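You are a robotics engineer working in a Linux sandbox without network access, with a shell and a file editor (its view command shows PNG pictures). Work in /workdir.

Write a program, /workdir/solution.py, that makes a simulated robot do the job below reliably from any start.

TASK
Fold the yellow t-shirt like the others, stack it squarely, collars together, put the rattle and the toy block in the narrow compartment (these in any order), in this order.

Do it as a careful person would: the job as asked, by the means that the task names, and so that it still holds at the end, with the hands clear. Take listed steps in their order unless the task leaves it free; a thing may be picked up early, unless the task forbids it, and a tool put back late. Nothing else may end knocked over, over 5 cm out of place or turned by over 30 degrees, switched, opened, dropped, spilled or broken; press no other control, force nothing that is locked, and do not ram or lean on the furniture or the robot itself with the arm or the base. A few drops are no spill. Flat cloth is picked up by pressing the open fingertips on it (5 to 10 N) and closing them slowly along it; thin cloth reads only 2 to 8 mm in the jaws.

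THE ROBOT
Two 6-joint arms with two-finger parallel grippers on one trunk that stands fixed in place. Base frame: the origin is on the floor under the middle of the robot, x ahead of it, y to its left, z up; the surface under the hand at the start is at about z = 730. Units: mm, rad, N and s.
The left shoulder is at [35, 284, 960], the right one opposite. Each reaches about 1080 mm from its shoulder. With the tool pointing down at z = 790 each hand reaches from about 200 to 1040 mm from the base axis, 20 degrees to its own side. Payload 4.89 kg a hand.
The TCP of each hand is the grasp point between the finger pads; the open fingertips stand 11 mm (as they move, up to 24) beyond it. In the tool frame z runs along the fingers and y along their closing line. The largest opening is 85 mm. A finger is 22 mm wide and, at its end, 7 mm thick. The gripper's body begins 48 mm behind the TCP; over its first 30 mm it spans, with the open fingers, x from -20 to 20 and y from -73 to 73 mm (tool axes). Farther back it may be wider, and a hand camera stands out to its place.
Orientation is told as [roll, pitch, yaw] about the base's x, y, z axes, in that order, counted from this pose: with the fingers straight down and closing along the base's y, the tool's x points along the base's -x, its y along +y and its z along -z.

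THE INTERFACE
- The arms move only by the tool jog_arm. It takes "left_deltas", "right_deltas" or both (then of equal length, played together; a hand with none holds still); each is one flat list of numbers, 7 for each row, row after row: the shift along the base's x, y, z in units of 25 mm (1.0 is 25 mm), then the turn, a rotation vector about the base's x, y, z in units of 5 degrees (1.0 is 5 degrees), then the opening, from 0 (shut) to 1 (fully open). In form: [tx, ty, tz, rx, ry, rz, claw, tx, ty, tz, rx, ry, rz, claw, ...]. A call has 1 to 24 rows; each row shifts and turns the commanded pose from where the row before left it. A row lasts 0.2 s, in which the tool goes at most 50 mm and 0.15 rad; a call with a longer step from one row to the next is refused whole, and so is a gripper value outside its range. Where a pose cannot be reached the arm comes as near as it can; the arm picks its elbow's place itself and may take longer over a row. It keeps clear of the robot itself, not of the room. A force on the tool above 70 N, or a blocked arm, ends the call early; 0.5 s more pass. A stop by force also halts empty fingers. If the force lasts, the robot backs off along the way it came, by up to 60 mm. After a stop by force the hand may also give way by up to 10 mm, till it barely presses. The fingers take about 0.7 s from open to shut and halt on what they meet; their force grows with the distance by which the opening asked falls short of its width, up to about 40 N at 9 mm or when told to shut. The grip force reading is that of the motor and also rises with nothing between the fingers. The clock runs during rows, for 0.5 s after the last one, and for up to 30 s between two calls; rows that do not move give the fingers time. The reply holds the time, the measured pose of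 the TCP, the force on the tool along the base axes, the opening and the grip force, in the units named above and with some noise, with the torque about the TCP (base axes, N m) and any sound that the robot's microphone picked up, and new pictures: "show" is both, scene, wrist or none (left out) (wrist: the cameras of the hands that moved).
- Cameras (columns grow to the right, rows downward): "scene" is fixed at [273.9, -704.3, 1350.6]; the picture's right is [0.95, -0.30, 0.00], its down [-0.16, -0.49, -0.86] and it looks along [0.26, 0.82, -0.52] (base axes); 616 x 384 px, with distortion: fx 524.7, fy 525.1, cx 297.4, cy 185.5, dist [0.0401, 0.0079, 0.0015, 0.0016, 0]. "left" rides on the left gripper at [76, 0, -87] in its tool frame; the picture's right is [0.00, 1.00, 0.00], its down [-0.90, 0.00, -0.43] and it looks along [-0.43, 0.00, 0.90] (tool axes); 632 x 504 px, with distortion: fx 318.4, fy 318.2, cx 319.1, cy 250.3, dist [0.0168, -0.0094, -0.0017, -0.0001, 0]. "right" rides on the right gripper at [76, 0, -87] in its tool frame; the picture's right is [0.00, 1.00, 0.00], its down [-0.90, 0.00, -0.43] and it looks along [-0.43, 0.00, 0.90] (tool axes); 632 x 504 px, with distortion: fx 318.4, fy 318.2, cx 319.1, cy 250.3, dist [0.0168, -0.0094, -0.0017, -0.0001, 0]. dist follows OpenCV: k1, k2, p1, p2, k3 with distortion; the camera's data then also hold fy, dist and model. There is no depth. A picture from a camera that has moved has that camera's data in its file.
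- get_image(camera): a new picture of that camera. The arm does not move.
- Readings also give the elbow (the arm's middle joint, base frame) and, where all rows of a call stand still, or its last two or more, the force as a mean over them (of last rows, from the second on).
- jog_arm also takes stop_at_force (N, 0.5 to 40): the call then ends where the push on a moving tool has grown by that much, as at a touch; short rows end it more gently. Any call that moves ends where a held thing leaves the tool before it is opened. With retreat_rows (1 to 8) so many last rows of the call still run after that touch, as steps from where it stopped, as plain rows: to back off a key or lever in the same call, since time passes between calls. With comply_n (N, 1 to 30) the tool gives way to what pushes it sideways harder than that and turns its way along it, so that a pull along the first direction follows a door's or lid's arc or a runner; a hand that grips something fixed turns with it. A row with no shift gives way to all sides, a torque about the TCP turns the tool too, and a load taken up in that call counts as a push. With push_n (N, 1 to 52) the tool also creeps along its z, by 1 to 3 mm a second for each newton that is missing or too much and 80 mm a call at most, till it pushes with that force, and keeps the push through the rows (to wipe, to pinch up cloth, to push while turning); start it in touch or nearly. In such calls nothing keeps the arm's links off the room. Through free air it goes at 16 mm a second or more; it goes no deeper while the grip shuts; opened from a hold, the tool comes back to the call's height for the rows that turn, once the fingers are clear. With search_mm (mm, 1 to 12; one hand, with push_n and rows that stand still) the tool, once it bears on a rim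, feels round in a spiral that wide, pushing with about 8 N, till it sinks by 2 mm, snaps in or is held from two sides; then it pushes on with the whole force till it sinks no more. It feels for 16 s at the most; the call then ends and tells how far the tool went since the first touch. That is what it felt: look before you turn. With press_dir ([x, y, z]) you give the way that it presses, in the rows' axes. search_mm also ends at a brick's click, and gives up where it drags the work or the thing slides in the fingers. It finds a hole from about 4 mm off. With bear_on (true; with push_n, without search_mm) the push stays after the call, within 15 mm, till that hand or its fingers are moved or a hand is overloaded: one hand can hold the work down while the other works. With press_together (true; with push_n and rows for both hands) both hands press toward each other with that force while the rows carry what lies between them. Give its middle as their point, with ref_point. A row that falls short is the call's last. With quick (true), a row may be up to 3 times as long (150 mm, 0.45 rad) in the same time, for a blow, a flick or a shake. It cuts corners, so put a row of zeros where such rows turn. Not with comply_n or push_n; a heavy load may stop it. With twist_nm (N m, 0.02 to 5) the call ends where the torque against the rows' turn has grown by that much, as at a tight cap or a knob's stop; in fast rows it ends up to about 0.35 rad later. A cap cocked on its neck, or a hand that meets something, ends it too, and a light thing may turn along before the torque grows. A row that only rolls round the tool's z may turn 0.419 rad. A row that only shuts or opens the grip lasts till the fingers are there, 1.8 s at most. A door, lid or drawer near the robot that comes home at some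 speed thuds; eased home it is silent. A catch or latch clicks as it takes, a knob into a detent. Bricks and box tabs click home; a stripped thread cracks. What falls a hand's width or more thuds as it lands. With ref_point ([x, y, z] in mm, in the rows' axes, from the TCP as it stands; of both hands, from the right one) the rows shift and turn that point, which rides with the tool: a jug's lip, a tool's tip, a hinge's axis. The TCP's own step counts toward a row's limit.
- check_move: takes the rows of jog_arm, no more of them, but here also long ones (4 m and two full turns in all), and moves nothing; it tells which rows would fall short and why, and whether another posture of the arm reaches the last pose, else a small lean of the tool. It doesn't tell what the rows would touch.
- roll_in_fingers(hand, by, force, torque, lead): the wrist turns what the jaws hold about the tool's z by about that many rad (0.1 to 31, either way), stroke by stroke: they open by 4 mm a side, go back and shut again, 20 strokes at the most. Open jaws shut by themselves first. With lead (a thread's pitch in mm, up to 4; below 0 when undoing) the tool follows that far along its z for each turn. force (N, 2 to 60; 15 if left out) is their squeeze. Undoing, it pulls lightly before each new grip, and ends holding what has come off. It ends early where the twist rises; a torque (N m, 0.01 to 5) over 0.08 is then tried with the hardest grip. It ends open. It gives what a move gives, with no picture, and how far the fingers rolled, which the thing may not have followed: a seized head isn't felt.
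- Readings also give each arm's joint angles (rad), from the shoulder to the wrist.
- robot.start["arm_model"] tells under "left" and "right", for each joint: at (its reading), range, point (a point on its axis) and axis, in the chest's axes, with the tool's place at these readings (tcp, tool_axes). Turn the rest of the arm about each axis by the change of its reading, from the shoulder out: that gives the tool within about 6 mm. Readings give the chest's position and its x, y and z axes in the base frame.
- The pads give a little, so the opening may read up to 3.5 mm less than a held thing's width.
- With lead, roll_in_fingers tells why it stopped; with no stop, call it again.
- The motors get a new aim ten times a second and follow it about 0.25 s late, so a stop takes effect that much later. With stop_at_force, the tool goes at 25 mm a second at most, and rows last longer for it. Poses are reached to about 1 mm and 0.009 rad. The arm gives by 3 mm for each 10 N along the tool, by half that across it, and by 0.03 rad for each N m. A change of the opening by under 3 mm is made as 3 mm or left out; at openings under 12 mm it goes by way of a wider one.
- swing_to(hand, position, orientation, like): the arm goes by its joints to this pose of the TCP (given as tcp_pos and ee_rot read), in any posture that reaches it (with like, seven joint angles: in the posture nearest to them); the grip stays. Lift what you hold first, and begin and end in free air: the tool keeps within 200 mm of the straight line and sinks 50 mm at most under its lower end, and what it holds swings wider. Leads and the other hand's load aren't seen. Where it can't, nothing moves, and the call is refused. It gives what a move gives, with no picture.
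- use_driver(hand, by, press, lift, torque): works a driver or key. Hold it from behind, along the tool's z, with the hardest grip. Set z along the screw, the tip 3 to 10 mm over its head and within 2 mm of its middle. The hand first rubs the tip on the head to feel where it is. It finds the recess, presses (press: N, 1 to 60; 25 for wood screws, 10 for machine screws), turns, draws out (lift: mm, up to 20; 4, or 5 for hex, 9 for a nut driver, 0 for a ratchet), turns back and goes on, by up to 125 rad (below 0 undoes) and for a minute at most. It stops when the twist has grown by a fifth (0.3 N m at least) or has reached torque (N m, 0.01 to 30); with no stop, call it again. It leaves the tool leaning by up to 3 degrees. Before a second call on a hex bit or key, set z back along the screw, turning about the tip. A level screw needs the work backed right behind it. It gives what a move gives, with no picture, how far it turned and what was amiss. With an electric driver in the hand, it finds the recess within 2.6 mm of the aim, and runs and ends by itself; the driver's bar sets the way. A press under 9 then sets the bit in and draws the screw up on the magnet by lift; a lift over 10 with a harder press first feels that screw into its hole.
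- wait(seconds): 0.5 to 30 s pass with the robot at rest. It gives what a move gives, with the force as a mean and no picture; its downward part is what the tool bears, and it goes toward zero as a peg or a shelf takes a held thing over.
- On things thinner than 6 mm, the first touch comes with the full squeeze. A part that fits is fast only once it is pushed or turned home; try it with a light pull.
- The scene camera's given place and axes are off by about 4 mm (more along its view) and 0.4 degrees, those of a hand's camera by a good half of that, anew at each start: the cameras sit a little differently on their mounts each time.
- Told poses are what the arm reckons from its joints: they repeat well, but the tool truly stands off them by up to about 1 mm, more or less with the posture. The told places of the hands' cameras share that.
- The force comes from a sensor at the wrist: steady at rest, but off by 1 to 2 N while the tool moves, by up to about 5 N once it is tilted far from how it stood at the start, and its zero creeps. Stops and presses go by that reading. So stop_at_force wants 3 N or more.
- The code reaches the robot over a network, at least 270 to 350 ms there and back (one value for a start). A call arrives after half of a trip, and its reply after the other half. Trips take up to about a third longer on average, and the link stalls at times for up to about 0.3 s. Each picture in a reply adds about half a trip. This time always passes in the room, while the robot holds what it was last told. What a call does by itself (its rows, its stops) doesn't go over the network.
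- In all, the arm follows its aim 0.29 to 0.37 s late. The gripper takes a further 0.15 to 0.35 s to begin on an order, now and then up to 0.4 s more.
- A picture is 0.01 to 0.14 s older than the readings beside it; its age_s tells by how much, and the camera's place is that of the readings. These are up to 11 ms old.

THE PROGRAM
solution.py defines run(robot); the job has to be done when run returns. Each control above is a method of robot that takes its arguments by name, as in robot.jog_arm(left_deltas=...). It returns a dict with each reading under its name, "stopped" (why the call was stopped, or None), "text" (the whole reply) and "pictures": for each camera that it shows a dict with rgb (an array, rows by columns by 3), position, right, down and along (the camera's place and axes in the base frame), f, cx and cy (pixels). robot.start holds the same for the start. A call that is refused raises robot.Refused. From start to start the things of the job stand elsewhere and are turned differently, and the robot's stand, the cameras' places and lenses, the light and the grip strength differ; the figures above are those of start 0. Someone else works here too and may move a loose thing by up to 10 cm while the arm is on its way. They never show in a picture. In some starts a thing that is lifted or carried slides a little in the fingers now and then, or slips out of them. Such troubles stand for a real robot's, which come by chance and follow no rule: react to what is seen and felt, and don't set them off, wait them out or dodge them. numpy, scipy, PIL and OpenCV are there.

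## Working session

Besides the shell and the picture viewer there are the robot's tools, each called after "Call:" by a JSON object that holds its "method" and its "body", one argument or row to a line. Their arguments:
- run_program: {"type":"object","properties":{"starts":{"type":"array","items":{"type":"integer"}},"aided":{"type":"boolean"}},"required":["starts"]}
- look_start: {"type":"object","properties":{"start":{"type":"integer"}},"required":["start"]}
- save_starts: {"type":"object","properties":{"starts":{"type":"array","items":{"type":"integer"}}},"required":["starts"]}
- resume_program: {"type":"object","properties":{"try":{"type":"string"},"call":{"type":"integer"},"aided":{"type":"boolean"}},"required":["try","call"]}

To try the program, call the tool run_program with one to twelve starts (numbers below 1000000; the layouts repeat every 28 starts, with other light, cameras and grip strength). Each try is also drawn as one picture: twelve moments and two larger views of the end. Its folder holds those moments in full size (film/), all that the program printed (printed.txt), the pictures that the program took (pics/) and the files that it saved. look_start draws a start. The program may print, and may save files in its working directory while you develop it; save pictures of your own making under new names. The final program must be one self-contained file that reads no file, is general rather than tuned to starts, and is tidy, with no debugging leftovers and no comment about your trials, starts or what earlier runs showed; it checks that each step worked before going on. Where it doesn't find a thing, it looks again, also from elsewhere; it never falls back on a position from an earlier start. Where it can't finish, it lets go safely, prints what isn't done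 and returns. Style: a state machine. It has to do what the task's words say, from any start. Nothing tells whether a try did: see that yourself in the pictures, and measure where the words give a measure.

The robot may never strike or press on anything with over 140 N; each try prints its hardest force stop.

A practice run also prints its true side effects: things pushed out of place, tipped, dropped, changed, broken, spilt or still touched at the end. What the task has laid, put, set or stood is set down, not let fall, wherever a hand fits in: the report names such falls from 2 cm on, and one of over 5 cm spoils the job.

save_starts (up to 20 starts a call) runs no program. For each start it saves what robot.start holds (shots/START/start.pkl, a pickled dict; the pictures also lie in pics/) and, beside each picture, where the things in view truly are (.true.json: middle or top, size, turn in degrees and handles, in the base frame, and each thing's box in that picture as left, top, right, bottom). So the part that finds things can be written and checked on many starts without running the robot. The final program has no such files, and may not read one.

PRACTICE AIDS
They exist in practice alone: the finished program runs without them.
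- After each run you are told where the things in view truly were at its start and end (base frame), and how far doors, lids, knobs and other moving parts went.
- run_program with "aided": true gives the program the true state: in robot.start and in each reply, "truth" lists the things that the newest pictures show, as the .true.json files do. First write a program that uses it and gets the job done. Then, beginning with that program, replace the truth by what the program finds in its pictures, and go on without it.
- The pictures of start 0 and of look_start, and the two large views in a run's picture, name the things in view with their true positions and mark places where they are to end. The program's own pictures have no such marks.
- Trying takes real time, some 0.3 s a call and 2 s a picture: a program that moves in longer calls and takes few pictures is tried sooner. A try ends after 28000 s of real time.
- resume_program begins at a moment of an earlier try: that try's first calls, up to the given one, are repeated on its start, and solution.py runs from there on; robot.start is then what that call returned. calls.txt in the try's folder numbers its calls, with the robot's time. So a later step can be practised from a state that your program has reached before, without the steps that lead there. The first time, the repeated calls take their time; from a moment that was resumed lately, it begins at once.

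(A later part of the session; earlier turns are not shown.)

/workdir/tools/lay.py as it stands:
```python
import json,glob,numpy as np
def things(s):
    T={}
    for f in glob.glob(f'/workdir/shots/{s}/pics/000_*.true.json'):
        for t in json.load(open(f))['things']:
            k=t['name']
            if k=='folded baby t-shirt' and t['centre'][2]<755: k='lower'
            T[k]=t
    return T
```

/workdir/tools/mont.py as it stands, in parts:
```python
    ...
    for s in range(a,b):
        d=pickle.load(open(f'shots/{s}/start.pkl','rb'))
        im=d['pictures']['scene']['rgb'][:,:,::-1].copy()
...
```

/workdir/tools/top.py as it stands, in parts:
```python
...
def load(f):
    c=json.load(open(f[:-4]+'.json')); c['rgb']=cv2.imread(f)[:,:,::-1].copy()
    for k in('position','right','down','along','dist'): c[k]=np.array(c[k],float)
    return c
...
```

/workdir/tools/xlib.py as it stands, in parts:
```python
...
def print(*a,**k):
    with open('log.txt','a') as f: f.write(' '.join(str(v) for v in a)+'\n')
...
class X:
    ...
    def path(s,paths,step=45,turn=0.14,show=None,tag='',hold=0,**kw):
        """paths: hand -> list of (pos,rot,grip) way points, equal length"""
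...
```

View /workdir/tmp/a.png

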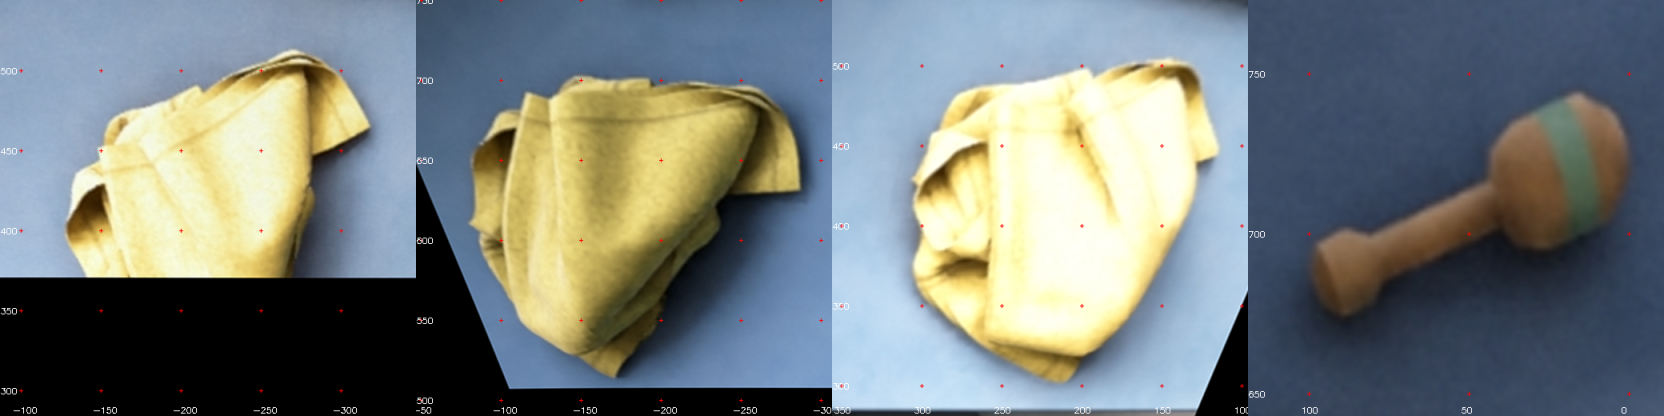

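```bash
mkdir -p /workdir/src; cd /workdir; cat > src/10_base.py <<'E'
"""Folds the yellow t-shirt, stacks it on the pile and puts the two toys into the narrow compartment.

Lengths are in mm and angles in rad, in the base frame. A pose of a hand is the vector
[x, y, z, yaw, lean_x, lean_y]: the lean is the tilt of the fingers from straight down, as a
level vector that points the way they tilt.
"""
import itertools
import math

import cv2
import numpy as np
from scipy import ndimage, optimize
from scipy.spatial.transform import Rotation

HANDS = ("left", "right")
OTHER = {"left": "right", "right": "left"}
SIDE = {"left": 1, "right": -1}
TABLE = 730.0
rad = math.radians


class Setback(Exception):
    """A step did not work out; the job goes on from a new look at things."""


# ---------------------------------------------------------------- plane geometry

def heading(angle):
    return np.array([math.cos(angle), math.sin(angle)])


def angle_of(vector):
    return math.atan2(vector[1], vector[0])


def wrap(angle, period=2 * math.pi):
    return (angle + period / 2) % period - period / 2


def distance(a, b):
    return math.hypot(a[0] - b[0], a[1] - b[1])


class Frame:
    """A place and a direction on the table: s runs along the direction, t to its left."""

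    def __init__(self, x, y, angle):
        self.origin, self.angle = np.array([x, y], float), float(angle)
        self.axes = np.array([heading(angle), heading(angle + math.pi / 2)])

    def at(self, s, t):
        return self.place([s, t])

    def place(self, points):
        return self.origin + np.asarray(points, float) @ self.axes

    def local(self, points):
        return (np.asarray(points, float) - self.origin) @ self.axes.T


E
cat > src/20_arm.py <<'E'
# ---------------------------------------------------------------- model of the arms

SHOULDER = {"left": np.array([60.0, 420.0, 960.0]), "right": np.array([60.0, -420.0, 960.0])}
UPPER_ARM, FOREARM, WRIST_OFFSET, WRIST_LINK, HAND_LENGTH = 425.0, 392.0, 133.0, 100.0, 242.0
LINK_RADII = np.array([75, 52, 58, 42, 44, 46, 48, 30, 18, 28], float)
CAMERA_OFFSET = np.array([-76.0, 0.0, 87.0])
CAMERA_TILT = rad(25.5)


def pose_at(point, z, yaw=0.0, lean=(0.0, 0.0)):
    return np.array([point[0], point[1], z, yaw, lean[0], lean[1]], float)


def raised(pose, z):
    return pose_at(pose, z, pose[3], pose[4:])


def turn_of(pose):
    """The matrix that turns the hand from pointing straight down to this pose."""
    c, s = math.cos(pose[3]), math.sin(pose[3])
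    lean = cv2.Rodrigues(np.array([pose[5], -pose[4], 0.0]))[0]
    return lean @ np.array([[c, -s, 0], [s, c, 0], [0, 0, 1]])


def links(hand, pose, most=810.0):
    """The arm at this pose as segments with LINK_RADII round them; None if it can't get there."""
    turn, base, side = turn_of(pose), SHOULDER[hand], SIDE[hand]
    tcp, up = pose[:3], turn[:, 2]
    wrist = tcp + HAND_LENGTH * up
    radius = distance(wrist, base)
    if radius < 200:
        return None
    azimuth = angle_of(wrist - base) + side * math.asin(WRIST_OFFSET / radius)
    c, s = math.cos(azimuth), math.sin(azimuth)
    ahead, inward = np.array([c, s, 0]), side * np.array([s, -c, 0])
    link = ahead * up[2] - np.array([0, 0, up @ ahead])
    link /= np.linalg.norm(link)
    knee = wrist - WRIST_LINK * link
    out, height = (knee - base) @ ahead, knee[2] - base[2]
    span = math.hypot(out, height)
    if not (170 < span < most and out > 110 and abs(pose[3] - azimuth) < rad(165)):
        return None
    rise = math.atan2(height, out) + math.acos((UPPER_ARM ** 2 + span ** 2 - FOREARM ** 2) / (2 * UPPER_ARM * span))
    elbow = base + UPPER_ARM * (math.cos(rise) * ahead + np.array([0, 0, math.sin(rise)]))
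    jaws, camera = 35 * turn[:, 1], turn @ CAMERA_OFFSET
    segments = np.array([
        [base - [0, 0, 160], base],
        [base + 138 * inward, elbow + 138 * inward],
        [elbow + 20 * inward, elbow + 147 * inward],
        [elbow + 7 * inward, knee - 126 * inward],
        [knee - 146 * inward, knee],
        [knee - 10 * link, wrist + 10 * link],
        [wrist + 20 * up, tcp + 125 * up],
        [tcp + 75 * up - jaws, tcp + 75 * up + jaws],
        [tcp + 50 * up, tcp - 8 * up],
        [tcp + 120 * up, tcp + camera],
    ])
    low = segments[2:].reshape(-1, 3)
    near_trunk = (low[:, 0] - np.repeat(LINK_RADII[2:], 2) < 175) & (low[:, 2] < 900)
    return None if near_trunk.any() else segments


def gap_between(first, second):
    """The least distance between the surfaces of two arms."""
    shares = np.linspace(0, 1, 9)[:, None]
    points = first[:, None, 0] + shares * (first[:, None, 1] - first[:, None, 0])
    starts, runs = second[:, 0], second[:, 1] - second[:, 0]
    offsets = points[:, :, None] - starts
    along = np.clip((offsets * runs).sum(-1) / (runs * runs).sum(-1), 0, 1)
    gaps = np.linalg.norm(offsets - along[..., None] * runs, axis=-1)
    return (gaps - LINK_RADII[:, None, None] - LINK_RADII).min()


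E
cat src/10_base.py src/20_arm.py - > solution.py <<'E'
import pickle
def run(robot):
    rng=np.random.default_rng(0)
    out=[]
    last=robot.start
    def cur(h): return np.array(last[h+'_tcp_pos']),Rotation.from_euler('xyz',last[h+'_ee_rot'])
    def rows(seq,p,r,g):
        o=[]
        for q in seq:
            R=Rotation.from_matrix(turn_of(q))
            o+=list((q[:3]-p)/25)+list((R*r.inv()).as_rotvec()/rad(5))+[g];p,r=q[:3],R
        return [float(v) for v in o]
    P={h:np.r_[cur(h)[0],0,0,0] for h in HANDS}
    def go(h,q):
        nonlocal last
        n=int(max(np.abs(q[:3]-P[h][:3]).sum()/40,np.abs(q[3:]-P[h][3:]).sum()/0.13))+1
        seq=list(np.linspace(P[h],q,n+1)[1:])
        for i in range(0,n,24): last=robot.jog_arm(**{h+'_deltas':rows(seq[i:i+24],*cur(h),0.35)})
        P[h]=q
    go('right',pose_at([420,-380],1030))
    for L in ([500,150,900,-1.57,0,0],[500,150,900,0,0,0],[620,200,850,0,0,0],[350,50,850,0,0,0],[300,350,850,0,0,0],[450,250,1100,-2,0,0],[330,680,1050,0,0,0],[750,-50,950,-1.57,.4,-.3]):
        L=np.array(L,float);go('left',L)
        A=links('left',L,817)
        for k in range(22):
            if k<4: q=pose_at([rng.uniform(60,150),rng.uniform(-250,100)],rng.uniform(770,1000),rng.choice([0,1.57,-1.57]))
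            else: q=pose_at(L[:2]+rng.normal(0,1,2)*[130,90]+[0,40],L[2]+rng.uniform(-50,80),rng.choice([0,1.57,0.7,-1.57]),rng.normal(0,.12,2))
            mid=P['right']+(q-P['right'])*0.45
            seq=list(np.linspace(mid,q,24))
            r=robot.check_move(right_deltas=rows(seq,*cur('right'),0.35))
            out.append((L,seq,{a:b for a,b in r.items() if a!='pictures'}))
    pickle.dump(out,open('probe.pkl','wb'))
E
python3 -m py_compile solution.py
```

```text
(no output)
```

Call:
{"method": "run_program", "body": {
  "starts": [1],
  "aided": true
}}

```text
start 1: the program ran to its end; ended at 107 s after 186 calls; force stops 0; side effects: none; picture: runs/020_start1/film.png
truly, at the start (base frame, mm): baby t-shirt middle [628.0, -180.0, 753.0], its own corners (two of the hem, then the upper outer ends) [[680.0, -128.0, 765.0], [672.0, -279.0, 732.0], [531.0, -189.0, 731.0], [664.0, -107.0, 757.0]], the middle of its top edge [678.0, -117.0, 732.0], 25% lying open; rattle middle [1045.0, 66.0, 748.0], turned -5.0 degrees; narrow compartment top [864.0, 0.0, 735.0], turned -89.0 degrees; toy block middle [849.0, 222.0, 750.0], turned 108.0 degrees; napkin middle [613.0, 548.0, 748.0], its own corners [[639.0, 569.0, 731.0], [676.0, 503.0, 769.0], [611.0, 511.0, 781.0], [596.0, 637.0, 731.0]], 15% lying open; tealight holder middle [570.0, 800.0, 741.0], turned -90.0 degrees; folded baby t-shirt middle [869.0, -162.0, 765.0], turned -88.0 degrees; folded baby t-shirt middle [865.0, -159.0, 745.0], turned -91.0 degrees; gift tray middle [865.0, -110.0, 743.0], turned -89.0 degrees; walnut block middle [685.0, 758.0, 745.0], turned -90.0 degrees
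truly, at the end (base frame, mm): baby t-shirt middle [628.0, -180.0, 753.0], its own corners (two of the hem, then the upper outer ends) [[680.0, -128.0, 765.0], [672.0, -279.0, 732.0], [531.0, -189.0, 731.0], [664.0, -107.0, 757.0]], the middle of its top edge [678.0, -117.0, 732.0], 25% lying open; rattle middle [1045.0, 66.0, 748.0], turned -5.0 degrees; narrow compartment top [864.0, 0.0, 735.0], turned -89.0 degrees; toy block middle [849.0, 222.0, 750.0], turned 108.0 degrees; folded baby t-shirt middle [869.0, -162.0, 765.0], turned -88.0 degrees; gift tray middle [865.0, -110.0, 743.0], turned -89.0 degrees; folded baby t-shirt middle [865.0, -159.0, 745.0], turned -91.0 degrees
```

```bash
cd /workdir; python3 - <<'E'
import pickle
o=pickle.load(open('runs/020_start1/probe.pkl','rb'))
for i in (0,5,6): print(o[i][2]['text'][:600]);print(list(o[i][2]))
E
```

```text
right hand would fall short: row 17, 18, 19, 20, 21, 22, 23, 24 (row 17: the arm would meet the robot's body; short by 5.0 mm and 0.0 rad; no clear posture reaches the last pose from here)
['stopped', 'text', 'right hand would fall short', 'truth']
right hand would fall short: row 11, 12, 13, 14, 15, 16, 17, 18, 19, 20, 21, 22, 23, 24 (row 11: the arm would meet the other arm; short by 18.0 mm and 0.017 rad; no clear posture reaches the last pose from here)
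['stopped', 'text', 'right hand would fall short', 'truth']
right hand would fall short: row 18, 19, 20, 21, 22, 23, 24 (row 18: the arm would meet the other arm; short by 9.0 mm and 0.035 rad; no clear posture reaches the last pose from here)
['stopped', 'text', 'right hand would fall short', 'truth']
```

```bash
cd /workdir; cat > tmp/pr.py <<'E'
import pickle,re
exec(open('src/10_base.py').read()+open('src/20_arm.py').read().replace('return None if near_trunk.any() else segments','return segments'))
o=pickle.load(open('runs/020_start1/probe.pkl','rb'))
def which(a,b):
    shares = np.linspace(0, 1, 9)[:, None]
    points = a[:, None, 0] + shares * (a[:, None, 1] - a[:, None, 0])
    starts, runs = b[:, 0], b[:, 1] - b[:, 0]
    offsets = points[:, :, None] - starts
    along = np.clip((offsets * runs).sum(-1) / (runs * runs).sum(-1), 0, 1)
    g = (np.linalg.norm(offsets - along[..., None] * runs, axis=-1)- LINK_RADII[:, None, None] - LINK_RADII).min(1)
    return tuple(int(v) for v in np.unravel_index(g.argmin(),g.shape))
arm=[];ok=[];body=[];oth=[]
for L,seq,r in o:
    A=links('left',L,817)
    if A is None: continue
    m=re.search(r'\(row (\d+): ([^;]*);',r['text'])
    G=[(links('right',q,817)) for q in seq]
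    g=[gap_between(A,B) if B is not None else np.nan for B in G]
    k=int(m.group(1))-1 if m else 24
    if k>0 and not np.isnan(g[:k]).all():
        j=np.nanargmin(g[:k]); ok.append((int(g[j]),which(A,G[j])))
    if m:
        if 'other' in m.group(2):
            if G[k] is not None: arm.append((int(g[k]),which(A,G[k])))
        elif 'body' in m.group(2): body.append(np.round(seq[k][:4],1).tolist())
        else: oth.append((m.group(2)[:25],G[k] is None))
print('blocked',sorted(arm)[::-1][:45]);print('free',sorted(ok)[:30]);print(body);print(oth)
E
python3 tmp/pr.py
```

```text
blocked [(42, (1, 7)), (34, (1, 9)), (32, (2, 6)), (22, (2, 6)), (16, (5, 4)), (15, (1, 9)), (15, (1, 7)), (11, (2, 6)), (11, (1, 9)), (11, (1, 7)), (10, (1, 9)), (0, (5, 9)), (-5, (5, 6)), (-10, (6, 6)), (-10, (5, 6)), (-11, (5, 5)), (-14, (6, 6)), (-14, (5, 6)), (-15, (6, 6)), (-16, (6, 5)), (-16, (5, 5)), (-16, (1, 9)), (-17, (6, 9)), (-17, (6, 6)), (-17, (6, 5)), (-17, (6, 5)), (-18, (6, 5)), (-18, (5, 6)), (-19, (7, 7)), (-19, (6, 9)), (-19, (6, 5)), (-20, (5, 6)), (-20, (5, 6)), (-21, (5, 6)), (-21, (5, 5)), (-22, (6, 9)), (-22, (6, 6)), (-23, (6, 6)), (-23, (5, 6)), (-23, (5, 6)), (-24, (5, 5)), (-25, (6, 6)), (-25, (6, 5)), (-25, (5, 6)), (-25, (5, 5))]
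free [(-69, (6, 9)), (-50, (7, 7)), (-48, (9, 9)), (-46, (6, 9)), (-46, (7, 7)), (-42, (7, 9)), (-40, (9, 9)), (-39, (6, 7)), (-39, (6, 9)), (-39, (7, 9)), (-37, (6, 9)), (-36, (7, 9)), (-36, (9, 9)), (-35, (6, 9)), (-35, (7, 9)), (-34, (6, 7)), (-34, (7, 6)), (-33, (6, 7)), (-32, (6, 7)), (-31, (6, 9)), (-30, (6, 7)), (-29, (6, 6)), (-29, (6, 9)), (-25, (6, 7)), (-25, (7, 7)), (-24, (6, 6)), (-21, (6, 7)), (-21, (6, 7)), (-21, (9, 7)), (-20, (6, 7))]
[[168.0, -193.1, 821.4, 0.0], [120.5, -21.9, 820.0, -1.3], [151.2, 9.9, 820.3, 1.3], [166.7, -190.9, 820.8, 0.0], [143.3, -22.2, 819.9, 1.4], [161.5, -85.4, 821.8, 1.3], [173.0, -220.6, 841.6, -1.3], [181.4, -208.5, 827.9, 1.3], [160.1, -37.9, 822.4, -1.3], [103.6, -82.6, 820.9, -1.5]]
[('joint 3 at its end (1 is ', True), ('joint 3 at its end (1 is ', True), ('joint 3 at its end (1 is ', True), ('joint 3 at its end (1 is ', True), ('joint 3 at its end (1 is ', True), ('joint 3 at its end (1 is ', True), ('joint 3 at its end (1 is ', True), ('joint 3 at its end (1 is ', True), ('joint 3 at its end (1 is ', True), ('joint 3 at its end (1 is ', True), ('joint 3 at its end (1 is ', True), ('joint 3 at its end (1 is ', True), ('joint 3 at its end (1 is ', True), ('joint 3 at its end (1 is ', True), ('joint 3 at its end (1 is ', True), ('joint 3 at its end (1 is ', True), ('joint 3 at its end (1 is ', True), ('joint 3 at its end (1 is ', True), ('joint 3 at its end (1 is ', True), ('joint 3 at its end (1 is ', True), ('joint 3 at its end (1 is ', True), ('joint 3 at its end (1 is ', True), ('joint 3 at its end (1 is ', True), ('joint 3 at its end (1 is ', True)]
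```

```bash
cd /workdir; cat > src/20_arm.py <<'E'
# ---------------------------------------------------------------- model of the arms

SHOULDER = {"left": np.array([60.0, 420.0, 960.0]), "right": np.array([60.0, -420.0, 960.0])}
UPPER_ARM, FOREARM, WRIST_OFFSET, WRIST_LINK, HAND_LENGTH = 425.0, 392.0, 133.0, 100.0, 242.0
LINK_RADII = np.array([75, 95, 62, 85, 42, 44, 46, 48, 30, 18, 28], float)
CAMERA_OFFSET = np.array([-76.0, 0.0, 87.0])
CAMERA_TILT = rad(25.5)
TRUNK_FRONT = 175.0
LEAST_GAP = 14.0
CRUISE = 860.0
PARKED = {"left": np.array([330.0, 680.0, 1050.0, 0, 0, 0]), "right": np.array([400.0, -420.0, 1030.0, 0, 0, 0])}


def pose_at(point, z, yaw=0.0, lean=(0.0, 0.0)):
    return np.array([point[0], point[1], z, yaw, lean[0], lean[1]], float)


def raised(pose, z):
    return pose_at(pose, z, pose[3], pose[4:])


def turn_of(pose):
    """The matrix that turns the hand from pointing straight down to this pose."""
    c, s = math.cos(pose[3]), math.sin(pose[3])
    lean = cv2.Rodrigues(np.array([pose[5], -pose[4], 0.0]))[0]
    return lean @ np.array([[c, -s, 0], [s, c, 0], [0, 0, 1]])


def backed_off(pose, length):
    return np.r_[pose[:3] + length * turn_of(pose)[:, 2], pose[3:]]


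def links(hand, pose, most=811.0):
    """The arm at this pose as segments with LINK_RADII round them; None if it can't get there."""
    turn, base, side = turn_of(pose), SHOULDER[hand], SIDE[hand]
    tcp, up = pose[:3], turn[:, 2]
    wrist = tcp + HAND_LENGTH * up
    radius = distance(wrist, base)
    if radius < 200:
        return None
    azimuth = angle_of(wrist - base) + side * math.asin(WRIST_OFFSET / radius)
    c, s = math.cos(azimuth), math.sin(azimuth)
    ahead, inward = np.array([c, s, 0]), side * np.array([s, -c, 0])
    link = ahead * up[2] - np.array([0, 0, up @ ahead])
    link /= np.linalg.norm(link)
    knee = wrist - WRIST_LINK * link
    out, height = (knee - base) @ ahead, knee[2] - base[2]
    span = math.hypot(out, height)
    roll = pose[3] - azimuth
    roll += wrap(math.atan2(-link @ turn[:, 1], link @ turn[:, 0]) - roll)
    camera = tcp + turn @ CAMERA_OFFSET
    if not (170 < span < most and out > 110 and abs(roll) < rad(170) and camera[2] > TABLE + 72):
        return None
    rise = math.atan2(height, out) + math.acos((UPPER_ARM ** 2 + span ** 2 - FOREARM ** 2) / (2 * UPPER_ARM * span))
    elbow = base + UPPER_ARM * (math.cos(rise) * ahead + np.array([0, 0, math.sin(rise)]))
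    jaws = 35 * turn[:, 1]
    segments = np.array([
        [base - [0, 0, 160], base],
        [base, base + 160 * inward],
        [base + 138 * inward, elbow + 138 * inward],
        [elbow + 20 * inward, elbow + 147 * inward],
        [elbow + 7 * inward, knee - 126 * inward],
        [knee - 146 * inward, knee],
        [knee - 10 * link, wrist + 10 * link],
        [wrist + 20 * up, tcp + 125 * up],
        [tcp + 75 * up - jaws, tcp + 75 * up + jaws],
        [tcp + 50 * up, tcp - 8 * up],
        [tcp + 120 * up, camera],
    ])
    ends = segments[5:].reshape(-1, 3)
    at_trunk = (ends[:, 0] - np.repeat(LINK_RADII[5:], 2) < TRUNK_FRONT) & (ends[:, 2] < 900)
    return None if at_trunk.any() else segments


def gap_between(first, second):
    """The least distance between the surfaces of two arms."""
    shares = np.linspace(0, 1, 9)[:, None]
    points = first[:, None, 0] + shares * (first[:, None, 1] - first[:, None, 0])
    starts, runs = second[:, 0], second[:, 1] - second[:, 0]
    offsets = points[:, :, None] - starts
    along = np.clip((offsets * runs).sum(-1) / (runs * runs).sum(-1), 0, 1)
    gaps = np.linalg.norm(offsets - along[..., None] * runs, axis=-1)
    return (gaps - LINK_RADII[:, None, None] - LINK_RADII).min()


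def leaned_into_reach(hand, pose, most=rad(66)):
    """The pose with the least added lean, out from the shoulder or in to it, that the arm reaches."""
    radius = distance(pose, SHOULDER[hand])
    if radius > 1090:
        return None
    outward = (pose[:2] - SHOULDER[hand][:2]) / radius * (1 if radius > 500 else -1)
    for extra in np.arange(0, most + 1e-6, rad(3)):
        leaned = np.r_[pose[:4], pose[4:] + extra * outward]
        if math.hypot(*leaned[4:]) < rad(68) and links(hand, leaned) is not None:
            return leaned
    return None


def steps_between(start, goal, pace, turn=0.13):
    change = goal - start
    return max(1, math.ceil(np.linalg.norm(change[:3]) / pace), math.ceil(np.linalg.norm(change[3:]) / turn))


def free_route(hand, start, goal, other_pose):
    """Way points from start to goal, over the things on the table and clear of the other arm."""
    other = links(OTHER[hand], other_pose, 816.9)
    first, last = (leaned_into_reach(hand, raised(pose, max(pose[2], CRUISE))) for pose in (start, goal))
    if first is None or last is None:
        return None
    middle = (first + last) / 2
    inward = pose_at(0.75 * middle[:2] + 0.25 * PARKED[hand][:2], middle[2], middle[3], middle[4:])
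    home = pose_at(PARKED[hand], PARKED[hand][2], middle[3])
    ahead = pose_at(SHOULDER[hand][:2] * [1, 0.5] + [480, 0], max(middle[2], 950), middle[3])
    for detour in ([], [inward], [ahead], [home]):
        route = [start, first, *detour, last, goal]
        poses = [pose for a, b in zip(route, route[1:]) for pose in np.linspace(a, b, steps_between(a, b, 50, 0.3) + 1)[1:]]
        least = LEAST_GAP
        here = links(hand, start, 816.9)
        if here is not None and other is not None:
            least = min(least, gap_between(here, other) - 3)
        arms = (links(hand, pose, 816.0) for pose in poses)
        if all(arm is not None and (other is None or gap_between(arm, other) > least) for arm in arms):
            return [b for a, b in zip(route, route[1:]) if np.abs(b - a).max() > 1e-6] or [goal]
    return None


def viewpoint(hand, point, height, yaw=0.0):
    """(tilt, pose) from which the hand's camera looks at the point, as nearly from above as it can."""
    azimuth = angle_of(np.asarray(point) - SHOULDER[hand][:2])
    for tilt in np.radians([0, 7, 14, 21, 28, 35, 42, 49]):
        for way in (yaw, (yaw + azimuth) / 2, azimuth):
            pose = pose_at(point - height * math.sin(tilt) * heading(way), TABLE + height * math.cos(tilt),
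                           way, (tilt - CAMERA_TILT) * heading(way))
            pose[:3] -= turn_of(pose) @ CAMERA_OFFSET
            if links(hand, pose) is not None:
                return tilt + 0.5 * abs(way - yaw), pose
    return None


# ---------------------------------------------------------------- planning what the hands carry

class Carry:
    """What one hand is to do: grip at a point, closing along a direction, and go through stops.

    A stop is (point, z, turn), the turn counted from the grip. The closing direction may be
    off by slack. The hand leans only about its closing line, so that both fingers touch alike.
    """

    def __init__(self, point, closing, stops, slack=0.0, z=TABLE + 31, most_lean=rad(32), more_lean=rad(66)):
        self.point, self.closing, self.stops = np.asarray(point, float), closing, stops
        self.slack, self.z, self.most_lean, self.more_lean = slack, z, most_lean, more_lean

    def ways(self, hand, most=24):
        """The best ways to do it, as (cost, poses); the poses are hover, grip and the stops."""
        offs = [off for off in np.radians([0, 15, -15, 30, -30, 45, -45, 65, -65, 90]) if abs(off) <= self.slack + 1e-6]
        leans = [lean for lean in np.radians([0, 10, -10, 20, -20, 30, -30, 40, -40, 50, -50, 58, -58])
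                 if abs(lean) <= self.most_lean]
        azimuth = angle_of(self.point - SHOULDER[hand][:2])
        choices = [(abs(off) / 0.4 + (lean / 0.25) ** 2 + 0.05 * abs(wrap(self.closing + off + flip - azimuth)),
                    azimuth + wrap(self.closing + off + flip - azimuth), lean)
                   for off in offs for flip in (math.pi / 2, -math.pi / 2) for lean in leans]
        found = []
        for cost, yaw, lean in sorted(choices):
            short = 8 * math.tan(lean) * heading(yaw)
            grip = pose_at(self.point - short, self.z, yaw, lean * heading(yaw))
            hover = backed_off(grip, 95)
            hover = leaned_into_reach(hand, hover, rad(12)) if links(hand, grip) is not None else None
            poses = None if hover is None else self.from_grip(hand, grip)
            if poses is not None:
                found.append((cost + poses[0], [hover, grip] + poses[1]))
                if len(found) == most:
                    break
        return sorted(found, key=lambda way: way[0])

    def from_grip(self, hand, grip):
        """(cost, poses) of the stops for a hand that grips in this pose, or None."""
        poses, added = [], 0.0
        for point, z, turn in self.stops:
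            spin = Frame(0, 0, turn)
            wanted = pose_at(point + spin.place(grip[:2] - self.point), z, grip[3] + turn, spin.place(grip[4:]))
            pose = leaned_into_reach(hand, wanted, self.more_lean)
            if pose is None:
                return None
            poses.append(pose)
            added = max(added, distance(pose[4:], wanted[4:]))
        return added / 0.4, poses


def agree(ways):
    """From each hand's ways, (cost, {hand: poses}) of the best in which the arms stay apart, or None."""
    if len(ways) == 1:
        (hand, options), = ways.items()
        return (options[0][0], {hand: options[0][1]}) if options else None
    arms = {}

    def arms_of(hand, index):
        if (hand, index) not in arms:
            arms[hand, index] = [links(hand, pose, 816.9) for pose in ways[hand][index][1]]
        return arms[hand, index]

    pairs = itertools.product(range(len(ways["left"])), range(len(ways["right"])))
    for i, j in sorted(pairs, key=lambda pair: ways["left"][pair[0]][0] + ways["right"][pair[1]][0]):
        if all(a is None or b is None or gap_between(a, b) > LEAST_GAP
               for a, b in zip(arms_of("left", i), arms_of("right", j))):
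            return ways["left"][i][0] + ways["right"][j][0], {"left": ways["left"][i][1], "right": ways["right"][j][1]}
    return None


def best_plan(alternatives):
    """The cheapest plan for one of the alternatives, each a dict of hand: Carry; None if there is none."""
    plans = [agree({hand: carry.ways(hand) for hand, carry in carries.items()}) for carries in alternatives]
    return min((plan for plan in plans if plan), key=lambda plan: plan[0], default=None)


E
cat > src/30_motion.py <<'E'
# ---------------------------------------------------------------- driving the arms

class Arms:
    """Moves the hands through poses and keeps the newest readings."""

    def __init__(self, robot):
        self.robot, self.reading = robot, robot.start
        self.opening = {hand: min(1.0, self.width(hand) / 84) if self.width(hand) > 10 else 0.0 for hand in HANDS}

    def width(self, hand):
        return self.reading[f"{hand}_gripper_width"]

    def holds(self, hand):
        return self.opening[hand] == 0 and self.width(hand) > 0.7

    def pose(self, hand):
        turn = Rotation.from_euler("xyz", self.reading[f"{hand}_ee_rot"]).as_matrix()
        level = -turn[:2, 2]
        size = np.linalg.norm(level)
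        lean = level * math.atan2(size, turn[2, 2]) / max(size, 1e-9)
        yaw = angle_of((turn_of(np.r_[0, 0, 0, 0, lean]).T @ turn)[:2, 0])
        joints = self.reading[f"{hand}_joint angles"]
        rough = SIDE[hand] * (joints[6] - joints[0])
        return np.r_[self.reading[f"{hand}_tcp_pos"], rough + wrap(yaw - rough), lean]

    def jog(self, rows, **options):
        """Plays the rows. Returns True if a touch that was asked for ended them."""
        count = len(next(iter(rows.values())))
        for first in range(0, count, 24):
            deltas = {f"{hand}_deltas": np.ravel(some[first:first + 24]).tolist() for hand, some in rows.items()}
            try:
                self.reading = self.robot.jog_arm(**deltas, **options)
            except self.robot.Refused as refusal:
                raise Setback(f"a move was refused: {refusal}") from refusal
            if self.reading["stopped"]:
                if "stop_at_force" in options:
                    return True
                raise Setback(f"a move was stopped: {self.reading['stopped']}")
            if any("out of reach" in key for key in self.reading):
                raise Setback("a hand fell short of its aim")
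        return False

    def follow(self, paths, pace=45.0, rest=0, **options):
        """Takes the hands together through their lists of poses, at most pace mm a row."""
        here = {hand: self.pose(hand) for hand in paths}
        rows = {hand: [] for hand in paths}
        for goals in zip(*paths.values()):
            count = max(steps_between(here[hand], goal, pace) for hand, goal in zip(paths, goals))
            for hand, goal in zip(paths, goals):
                for pose in np.linspace(here[hand], goal, count + 1)[1:]:
                    turn = Rotation.from_matrix(turn_of(pose) @ turn_of(here[hand]).T).as_rotvec()
                    rows[hand].append([*(pose[:3] - here[hand][:3]) / 25, *turn / rad(5), self.opening[hand]])
                    here[hand] = pose
        for hand in paths:
            rows[hand] += [[0] * 6 + [self.opening[hand]]] * rest
        return self.jog(rows, **options)

    def set_jaws(self, hands, openings, **options):
        for hand in hands:
            self.opening[hand] = openings[-1]
        self.jog({hand: [[0] * 6 + [opening] for opening in openings] for hand in hands}, **options)

    def routes_to(self, goals):
        for order in itertools.permutations(goals):
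            here, routes = {hand: self.pose(hand) for hand in HANDS}, []
            for hand in order:
                routes.append((hand, free_route(hand, here[hand], goals[hand], here[OTHER[hand]])))
                here[hand] = goals[hand]
            if all(route for _, route in routes):
                return routes
        return None

    def travel(self, goals, opening=None):
        """Brings the hands, one after the other, through free air to their goals."""
        routes = self.routes_to(goals)
        if routes is None:
            self.park([hand for hand in HANDS if not self.holds(hand)])
            routes = self.routes_to(goals)
        if routes is None:
            raise Setback("there is no free way for a hand")
        for hand, route in routes:
            if opening is not None:
                self.opening[hand] = opening
            self.follow({hand: route})

    def park(self, hands):
        away = [hand for hand in hands if np.abs((self.pose(hand) - PARKED[hand]) * [1, 1, 1, 50, 50, 50]).max() > 10]
        for hand, route in self.routes_to({hand: PARKED[hand] for hand in away}) or []:
            self.follow({hand: route})

    def picture(self, hand):
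        """A picture from the hand's camera; its fingers must be wide open."""
        if self.width(hand) < 82:
            self.set_jaws([hand], [1.0, 1.0])
        self.reading = self.robot.get_image(camera=hand)
        return self.reading["pictures"][hand]

    def look(self, point, height=440.0, yaw=0.0, hands=HANDS):
        """A picture of the point, taken by the free hand that sees it best."""
        views = {hand: viewpoint(hand, np.asarray(point, float), height, yaw) for hand in hands if not self.holds(hand)}
        views = {hand: view for hand, view in views.items() if view}
        if not views:
            raise Setback("no camera can be brought to the place")
        hand = min(views, key=lambda hand: views[hand][0] + abs(distance(point, SHOULDER[hand]) - 550) / 2000)
        if not self.holds(OTHER[hand]):
            self.park([OTHER[hand]])
        if self.routes_to({hand: views[hand][1]}) is None and not self.holds(OTHER[hand]):
            self.park(HANDS)
        self.travel({hand: views[hand][1]}, opening=1.0)
        return self.picture(hand)

    def pinch(self, plan, opening=0.35, force=6):
        """Presses the fingertips on the cloth at the plan's grips and closes them along it."""
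        self.travel({hand: poses[0] for hand, poses in plan.items()}, opening)
        self.follow({hand: [poses[1]] for hand, poses in plan.items()}, pace=35)
        self.set_jaws(plan, [opening, opening, opening / 2, 0.0], push_n=force)
        if not all(self.holds(hand) for hand in plan):
            self.let_go(HANDS if len(plan) == 2 else list(plan))
            raise Setback("the cloth was missed")

    def carry(self, paths, pace=35.0, rest=0):
        self.follow(paths, pace, rest)
        if not all(self.holds(hand) for hand in paths):
            raise Setback("what was carried has slipped from the fingers")

    def let_go(self, hands, opening=0.42):
        """Opens the fingers and draws them up and away."""
        self.set_jaws(hands, [opening] * 3)
        above = {hand: self.pose(hand) for hand in hands}
        for hand, pose in above.items():
            higher = leaned_into_reach(hand, raised(backed_off(pose, 40), pose[2] + 70))
            above[hand] = [backed_off(pose, 70) if higher is None else higher]
        self.follow(above, pace=35)


E
cat > src/40_vision.py <<'E'
# ---------------------------------------------------------------- seeing

FINGER_IN_PICTURE = np.array([(-330, 138), (-270, 136), (-217, 114), (-178, 61), (-136, 39), (-105, 41),
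                              (-101, 96), (-143, 185), (-132, 215), (-84, 196), (0, 196), (0, 300), (-330, 300)])


def disc(size):
    return cv2.getStructuringElement(cv2.MORPH_ELLIPSE, (int(size) | 1, int(size) | 1))


def opened(mask, size):
    return cv2.morphologyEx(mask.astype(np.uint8), cv2.MORPH_OPEN, disc(size)).astype(bool)


def closed(mask, size):
    return cv2.morphologyEx(mask.astype(np.uint8), cv2.MORPH_CLOSE, disc(size)).astype(bool)


def grown(mask, size):
    return cv2.dilate(mask.astype(np.uint8), disc(size)).astype(bool)


def part_with_most(mask, weight):
    """The connected part of the mask that holds the most weight."""
    labels, count = ndimage.label(mask)
    if count == 0 or not (mask & weight).any():
        return np.zeros_like(mask)
    return labels == 1 + np.argmax(ndimage.sum(weight, labels, range(1, count + 1)))


class Grid:
    """Square cells on a level plane; arrays over it are indexed [y, x]."""

    def __init__(self, centre, half, cell):
        self.cell, self.corner = cell, np.asarray(centre, float) - half
        columns, rows = (2 * np.broadcast_to(half, 2) / cell).astype(int)
        self.points = self.corner + cell * np.stack(np.meshgrid(np.arange(columns), np.arange(rows)), -1)

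    def index(self, points):
        return (np.asarray(points) - self.corner) / self.cell

    def sample(self, field, points):
        index = self.index(points)
        return ndimage.map_coordinates(field, [index[..., 1].ravel(), index[..., 0].ravel()], order=1,
                                       mode="nearest").reshape(index.shape[:-1])

    def drawn(self, polygons):
        mask = np.zeros(self.points.shape[:2], np.uint8)
        for polygon in polygons:
            cv2.fillConvexPoly(mask, cv2.convexHull(np.round(16 * self.index(polygon)).astype(np.int32)), 1, shift=4)
        return mask.astype(bool)


class TopView:
    """A hand camera's picture, laid on a grid at height z and sorted by colour."""

    def __init__(self, picture, grid, z=TABLE):
        self.grid, self.z, self.eye = grid, z, np.asarray(picture["position"], float)
        rays = np.dstack([grid.points, np.full(grid.points.shape[:2], z)]) - self.eye
        depth = np.maximum(rays @ picture["along"], 1e-3)
        x, y = np.clip(rays @ picture["right"] / depth, -1.4, 1.4), np.clip(rays @ picture["down"] / depth, -1.4, 1.4)
        k1, k2, p1, p2, k3 = picture.get("dist", np.zeros(5))
        r2 = x * x + y * y
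        radial = 1 + r2 * (k1 + r2 * (k2 + r2 * k3))
        u = picture["cx"] + picture["f"] * (x * radial + 2 * p1 * x * y + p2 * (r2 + 2 * x * x))
        v = picture["cy"] + picture.get("fy", picture["f"]) * (y * radial + p1 * (r2 + 2 * y * y) + 2 * p2 * x * y)
        u, v = u.astype(np.float32), v.astype(np.float32)
        free = np.ones(picture["rgb"].shape[:2], np.uint8)
        for mirror in (1, -1):
            finger = FINGER_IN_PICTURE * [mirror, 1] + [picture["cx"], picture["cy"]]
            cv2.fillPoly(free, [finger.astype(np.int32)], 0)
        self.seen = cv2.remap(cv2.erode(free, disc(7), borderValue=0), u, v, cv2.INTER_NEAREST).astype(bool)
        self.rgb = cv2.remap(cv2.GaussianBlur(picture["rgb"].astype(np.float32), (0, 0), 0.8), u, v, cv2.INTER_LINEAR)
        self.bright = self.rgb.max(2) + 1
        self.red = (self.rgb[..., 0] - self.rgb[..., 1]) / self.bright
        self.green = (self.rgb[..., 1] - self.rgb[..., 2]) / self.bright

    def table(self):
        return self.seen & (self.red < -0.02) & (self.green < -0.02) & (self.red + self.green < -0.09)

    def wood(self):
        return self.seen & (self.red > 0.05) & (self.green > 0.55 * self.red) & (self.red + self.green > 0.17)

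    def pink(self):
        return self.seen & (self.red > 0.05) & (self.green < 0.4 * self.red) & (self.green > -0.5 * self.red)

    def leaf(self):
        return self.seen & (self.red < -0.07) & (self.green > 0.08)

    def shirt(self):
        """The yellow cloth, with its print and the places where the light burns it white."""
        yellow = self.seen & (self.green > 1.75 * self.red + 0.04) & (self.red > -0.06) & (self.green > 0.05)
        core = yellow & (self.green > 0.2) & (self.green > 2.3 * self.red)
        burnt = self.seen & (self.rgb[..., :2].min(2) > 225) & (self.red + self.green > -0.04) & (self.red < 0.05)
        mask = opened(closed(yellow | burnt, 5 / self.grid.cell), 5 / self.grid.cell)
        mask = ndimage.binary_fill_holes(part_with_most(mask, core))
        return mask & ((mask & core).sum() * self.grid.cell ** 2 > 1500)

    def silhouette(self, solids):
        """Where convex solids, each a set of points in space, cover the grid as the camera sees them."""
        return self.grid.drawn([self.eye[:2] + (points[:, :2] - self.eye[:2]) * (self.eye[2] - self.z) /
                                (self.eye[2] - points[:, 2:]) for points in solids])

    def fit(self, mask, solids, guesses):
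        """(score up to 1, Frame) of the model whose silhouette matches the mask best."""
        sign = np.where(mask, 1, -1) * self.seen

        def score(place):
            frame = Frame(*place)
            inside = self.silhouette([np.c_[frame.place(points[:, :2]), points[:, 2]] for points in solids])
            rim = grown(inside, 17 / self.grid.cell) & ~inside
            return (sign[inside].sum() - 2 * (mask & rim).sum()) / max(inside.sum(), 1)

        best, place = max(((score(guess), tuple(guess)) for guess in guesses))
        size = max(np.abs(points[:, :2]).max() for points in solids)
        for step in (8, 4, 2, 1, 0.5):
            moves = np.vstack([np.eye(3), -np.eye(3)]) * [step, step, step / size]
            for _ in range(12):
                better, there = max((score(place + move), tuple(place + move)) for move in moves)
                if better <= best:
                    break
                best, place = better, there
        return best, Frame(*place)


def box(length, width, bottom, top):
    return np.array(list(itertools.product((-length / 2, length / 2), (-width / 2, width / 2), (bottom, top))))


def egg(s, z, length, radius):
    return np.array([[s + length * math.cos(a), radius * math.sin(a) * math.cos(b), z + radius * math.sin(a) * math.sin(b)]
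                     for a in np.linspace(0, math.pi, 7) for b in np.linspace(0, 2 * math.pi, 10, endpoint=False)])


# The tray's frame points the way the collars do; the narrow compartment lies at one of its ends.
TRAY = [box(240, 320, TABLE, TABLE + 26)]
TRAY_FLOOR = TABLE + 5
COMPARTMENT_OFFSET = 109.0
PILE_TOP = TABLE + 45
TOY_SOLIDS = {
    "toy block": [box(40, 40, TABLE, TABLE + 40)],
    "rattle": [egg(30, TABLE + 18.5, 21, 18.5), egg(-42, TABLE + 12, 10, 12),
               np.vstack([egg(10, TABLE + 17, 1, 6.5), egg(-36, TABLE + 13, 1, 6.5)])],
}


def find_pile(picture, near, half):
    """The frame of the top shirt of the pile, pointing to its collar; None if it isn't wholly in view."""
    view = TopView(picture, Grid(near, half, max(1.0, half / 200)), PILE_TOP - 6)
    cell = view.grid.cell
    pink = opened(view.pink(), 7 / cell)
    mask = ndimage.binary_fill_holes(closed(part_with_most(pink, pink), 15 / cell))
    if not 17000 < mask.sum() * cell ** 2 < 34000 or (grown(mask, 7 / cell) & ~view.seen).any():
        return None
    points = view.grid.points[mask]
    centre, _, angle = cv2.minAreaRect(points.astype(np.float32))
    inner = ~grown(~mask, 25 / cell)
    stem, blossom = inner & view.leaf(), opened(inner & ~pink & ~view.leaf(), 9 / cell)
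    way = 0.0
    if stem.any() and blossom.any():
        way = angle_of(view.grid.points[blossom].mean(0) - view.grid.points[stem].mean(0))
    frame = Frame(*centre, way + wrap(rad(angle) - way, math.pi / 2))
    for _ in range(2):
        local = frame.local(points)
        stations = np.arange(-45, 46, 5)
        middles = [np.mean(np.percentile(local[np.abs(local[:, 0] - s) < 2.5 * cell, 1], [0, 100])) for s in stations]
        slope, shift = np.polyfit(stations, middles, 1)
        frame = Frame(*frame.at(np.mean(np.percentile(local[:, 0], [0.2, 99.8])), shift), frame.angle + slope)
    return frame


def find_tray(picture, pile):
    """The frame of the tray round the pile, or None."""
    view = TopView(picture, Grid(pile.origin, 300, 2.0))
    stack = view.silhouette([np.c_[pile.place(corners[:, :2]), corners[:, 2]] for corners in [box(185, 175, TABLE, PILE_TOP)]])
    mask = closed(opened(view.wood(), 3) & ~view.shirt() | stack, 11)
    score, frame = view.fit(ndimage.binary_fill_holes(mask), TRAY, [[*pile.at(0, t), pile.angle] for t in (52, -52)])
    return frame if score > 0.6 else None


def find_toys(picture, near, half, allowed):
    """{name: (score, Frame)} of the toys that lie wholly in view, where allowed(points) is true."""
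    wide = TopView(picture, Grid(near, half, 2.0), TABLE + 15)
    things = opened(closed(wide.seen & ~wide.table(), 3), 3) & allowed(wide.grid.points)
    labels, count = ndimage.label(things)
    found = {}
    for blob in (labels == label for label in range(1, count + 1)):
        warm = (wide.red + wide.green)[blob].mean()
        if not 1100 < blob.sum() * 4 < 6000 or warm < 0.05 or (grown(blob, 3) & ~wide.seen).any():
            continue
        centre = wide.grid.points[blob].mean(0)
        view = TopView(picture, Grid(centre, 90, 1.0), TABLE + 15)
        mask = closed(view.seen & ~view.table() & (view.red + view.green > -0.12), 3) & allowed(view.grid.points)
        mask &= wide.grid.sample(grown(blob, 5).astype(float), view.grid.points) > 0.5
        fits = [(*view.fit(ndimage.binary_fill_holes(mask), solids, [[*centre, a] for a in np.arange(0, period, 0.26)]), name)
                for (name, solids), period in zip(TOY_SOLIDS.items(), (math.pi / 2, 2 * math.pi))]
        score, frame, name = max(fits, key=lambda fit: fit[0])
        if score > max(0.35, found.get(name, (0,))[0]):
            found[name] = score, frame
    return found


class TableMap:
    """What is known of the table: its edges and the room between the things that stay on it."""

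    def __init__(self):
        self.grid = Grid((700, 200), (600, 950), 4.0)
        self.bare, self.cloth, self.tray = (np.zeros(self.grid.points.shape[:2], bool) for _ in range(3))
        self.front = self.back = self.right = self.left = self.room = None

    def add(self, picture):
        view = TopView(picture, self.grid)
        self.bare |= opened(view.table(), 3)
        self.cloth |= view.shirt()
        top = part_with_most(closed(self.bare, 3), self.bare)
        if top.any():
            xs, ys = (np.where(top, self.grid.points[..., axis], np.nan) for axis in (0, 1))
            xs, ys = xs[top.sum(1) > 20], ys[:, top.sum(0) > 20]
            self.front, self.back = np.percentile(np.nanmin(xs, 1), 15), np.percentile(np.nanmax(xs, 1), 85)
            self.right, self.left = np.percentile(np.nanmin(ys, 0), 15), np.percentile(np.nanmax(ys, 0), 85)

    def inside(self, points):
        """How far the points lie inside the table's edges."""
        x, y = np.moveaxis(np.asarray(points), -1, 0)
        return np.minimum.reduce([x - self.front, self.back - x, y - self.right, self.left - y])

    def settle(self, tray, loose):
        """Works out the room, with the tray in its place and the loose things counted as gone."""
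        self.tray = self.grid.drawn([tray.place(TRAY[0][:, :2])])
        free = self.bare | grown(self.cloth, 9) | (self.inside(self.grid.points) < 8)
        for frame in loose:
            free |= np.linalg.norm(self.grid.points - frame.origin, axis=-1) < 70
        self.room = self.grid.cell * ndimage.distance_transform_edt(closed(free, 5) & ~self.tray)

    def room_at(self, points):
        return self.grid.sample(self.room, points)


E
cat > tmp/tv.py <<'E'
import sys;sys.path.insert(0,'tools')
from lay import *
import pickle,time
exec(''.join(open(f'src/{n}.py').read() for n in('10_base','20_arm','30_motion','40_vision')))
t0=time.time()
for s in list(range(32))+[56,57]:
    st=pickle.load(open(f'shots/{s}/start.pkl','rb'));T=things(s);o=f'{s}: '
    m=TableMap()
    for h in HANDS:m.add(st['pictures'][h])
    o+='F%d R%d '%(m.front,m.right)
    tray=None
    for h in HANDS:
        pic=st['pictures'][h]
        p=find_pile(pic,(750,0),600)
        if p:
            p=find_pile(pic,p.origin,150) or p
            t=T['folded baby t-shirt'];o+='pile %s %.1f '%(Frame(*t['centre'][:2],rad(t['yaw']+90)).local(p.origin).round(),math.degrees(p.angle)-t['yaw']-90)
            tray=find_tray(pic,p);t=T['gift tray']
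            o+='tray %s %.1f '%((tray.origin-t['centre'][:2]).round(),math.degrees(tray.angle)-t['yaw']-90) if tray else 'NOTRAY '
    for h in HANDS:
        for n,(sc,f) in find_toys(st['pictures'][h],(750,200),500,lambda P:m.inside(P)>5).items():
            t=T.get(n)
            o+='%s %.2f %s %.0f '%(n[-5:],sc,(f.origin-t['centre'][:2]).round(),math.degrees(wrap(f.angle-rad(t['yaw']-90),math.pi/2 if 'block' in n else 2*math.pi))) if t else n+'?? '
    print(o.replace('. ',' ').replace('.]',']'))
print(time.time()-t0)
E
python3 tmp/tv.py
```

```text
0: F468 R-494 pile [-3 -1] 0.7 tray [-2 -2] -0.5 attle 0.70 [-1 -1] 2 block 0.94 [-1  1] -1 
1: F472 R-438 block 0.44 [-161  473] -21 
2: F376 R-494 pile [-119  809] 6.6 NOTRAY pile [-5 -6] 2.3 tray [-5 -5] 0.5 attle 0.61 [-4 -2] 2 block 0.93 [-1 -2] 1 attle 0.73 [-4 -8] 3 
3: F436 R-566 attle 0.69 [-4 -3] 2 
4: F432 R-394 pile [-3 -4] 1.3 tray [ 3 -2] -0.9 attle 0.74 [-1 -9] 1 
5: F436 R-538 pile [-5 -0] 1.4 tray [2 3] 0.5 
6: F384 R-490 block 0.85 [5 1] -6 
7: F312 R-382 pile [-2  1] 1.3 tray [2 2] -0.9 attle 0.68 [-1  2] 1 attle 0.73 [2 5] 2 
8: F480 R-542 block 0.92 [-2 -5] 1 
9: F412 R-538 block 0.86 [-1 -1] -1 Traceback (most recent call last):
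  File "/workdir/tmp/tv.py", line 18, in <module>
    tray=find_tray(pic,p);t=T['gift tray']
                            ~^^^^^^^^^^^^^
KeyError: 'gift tray'
```

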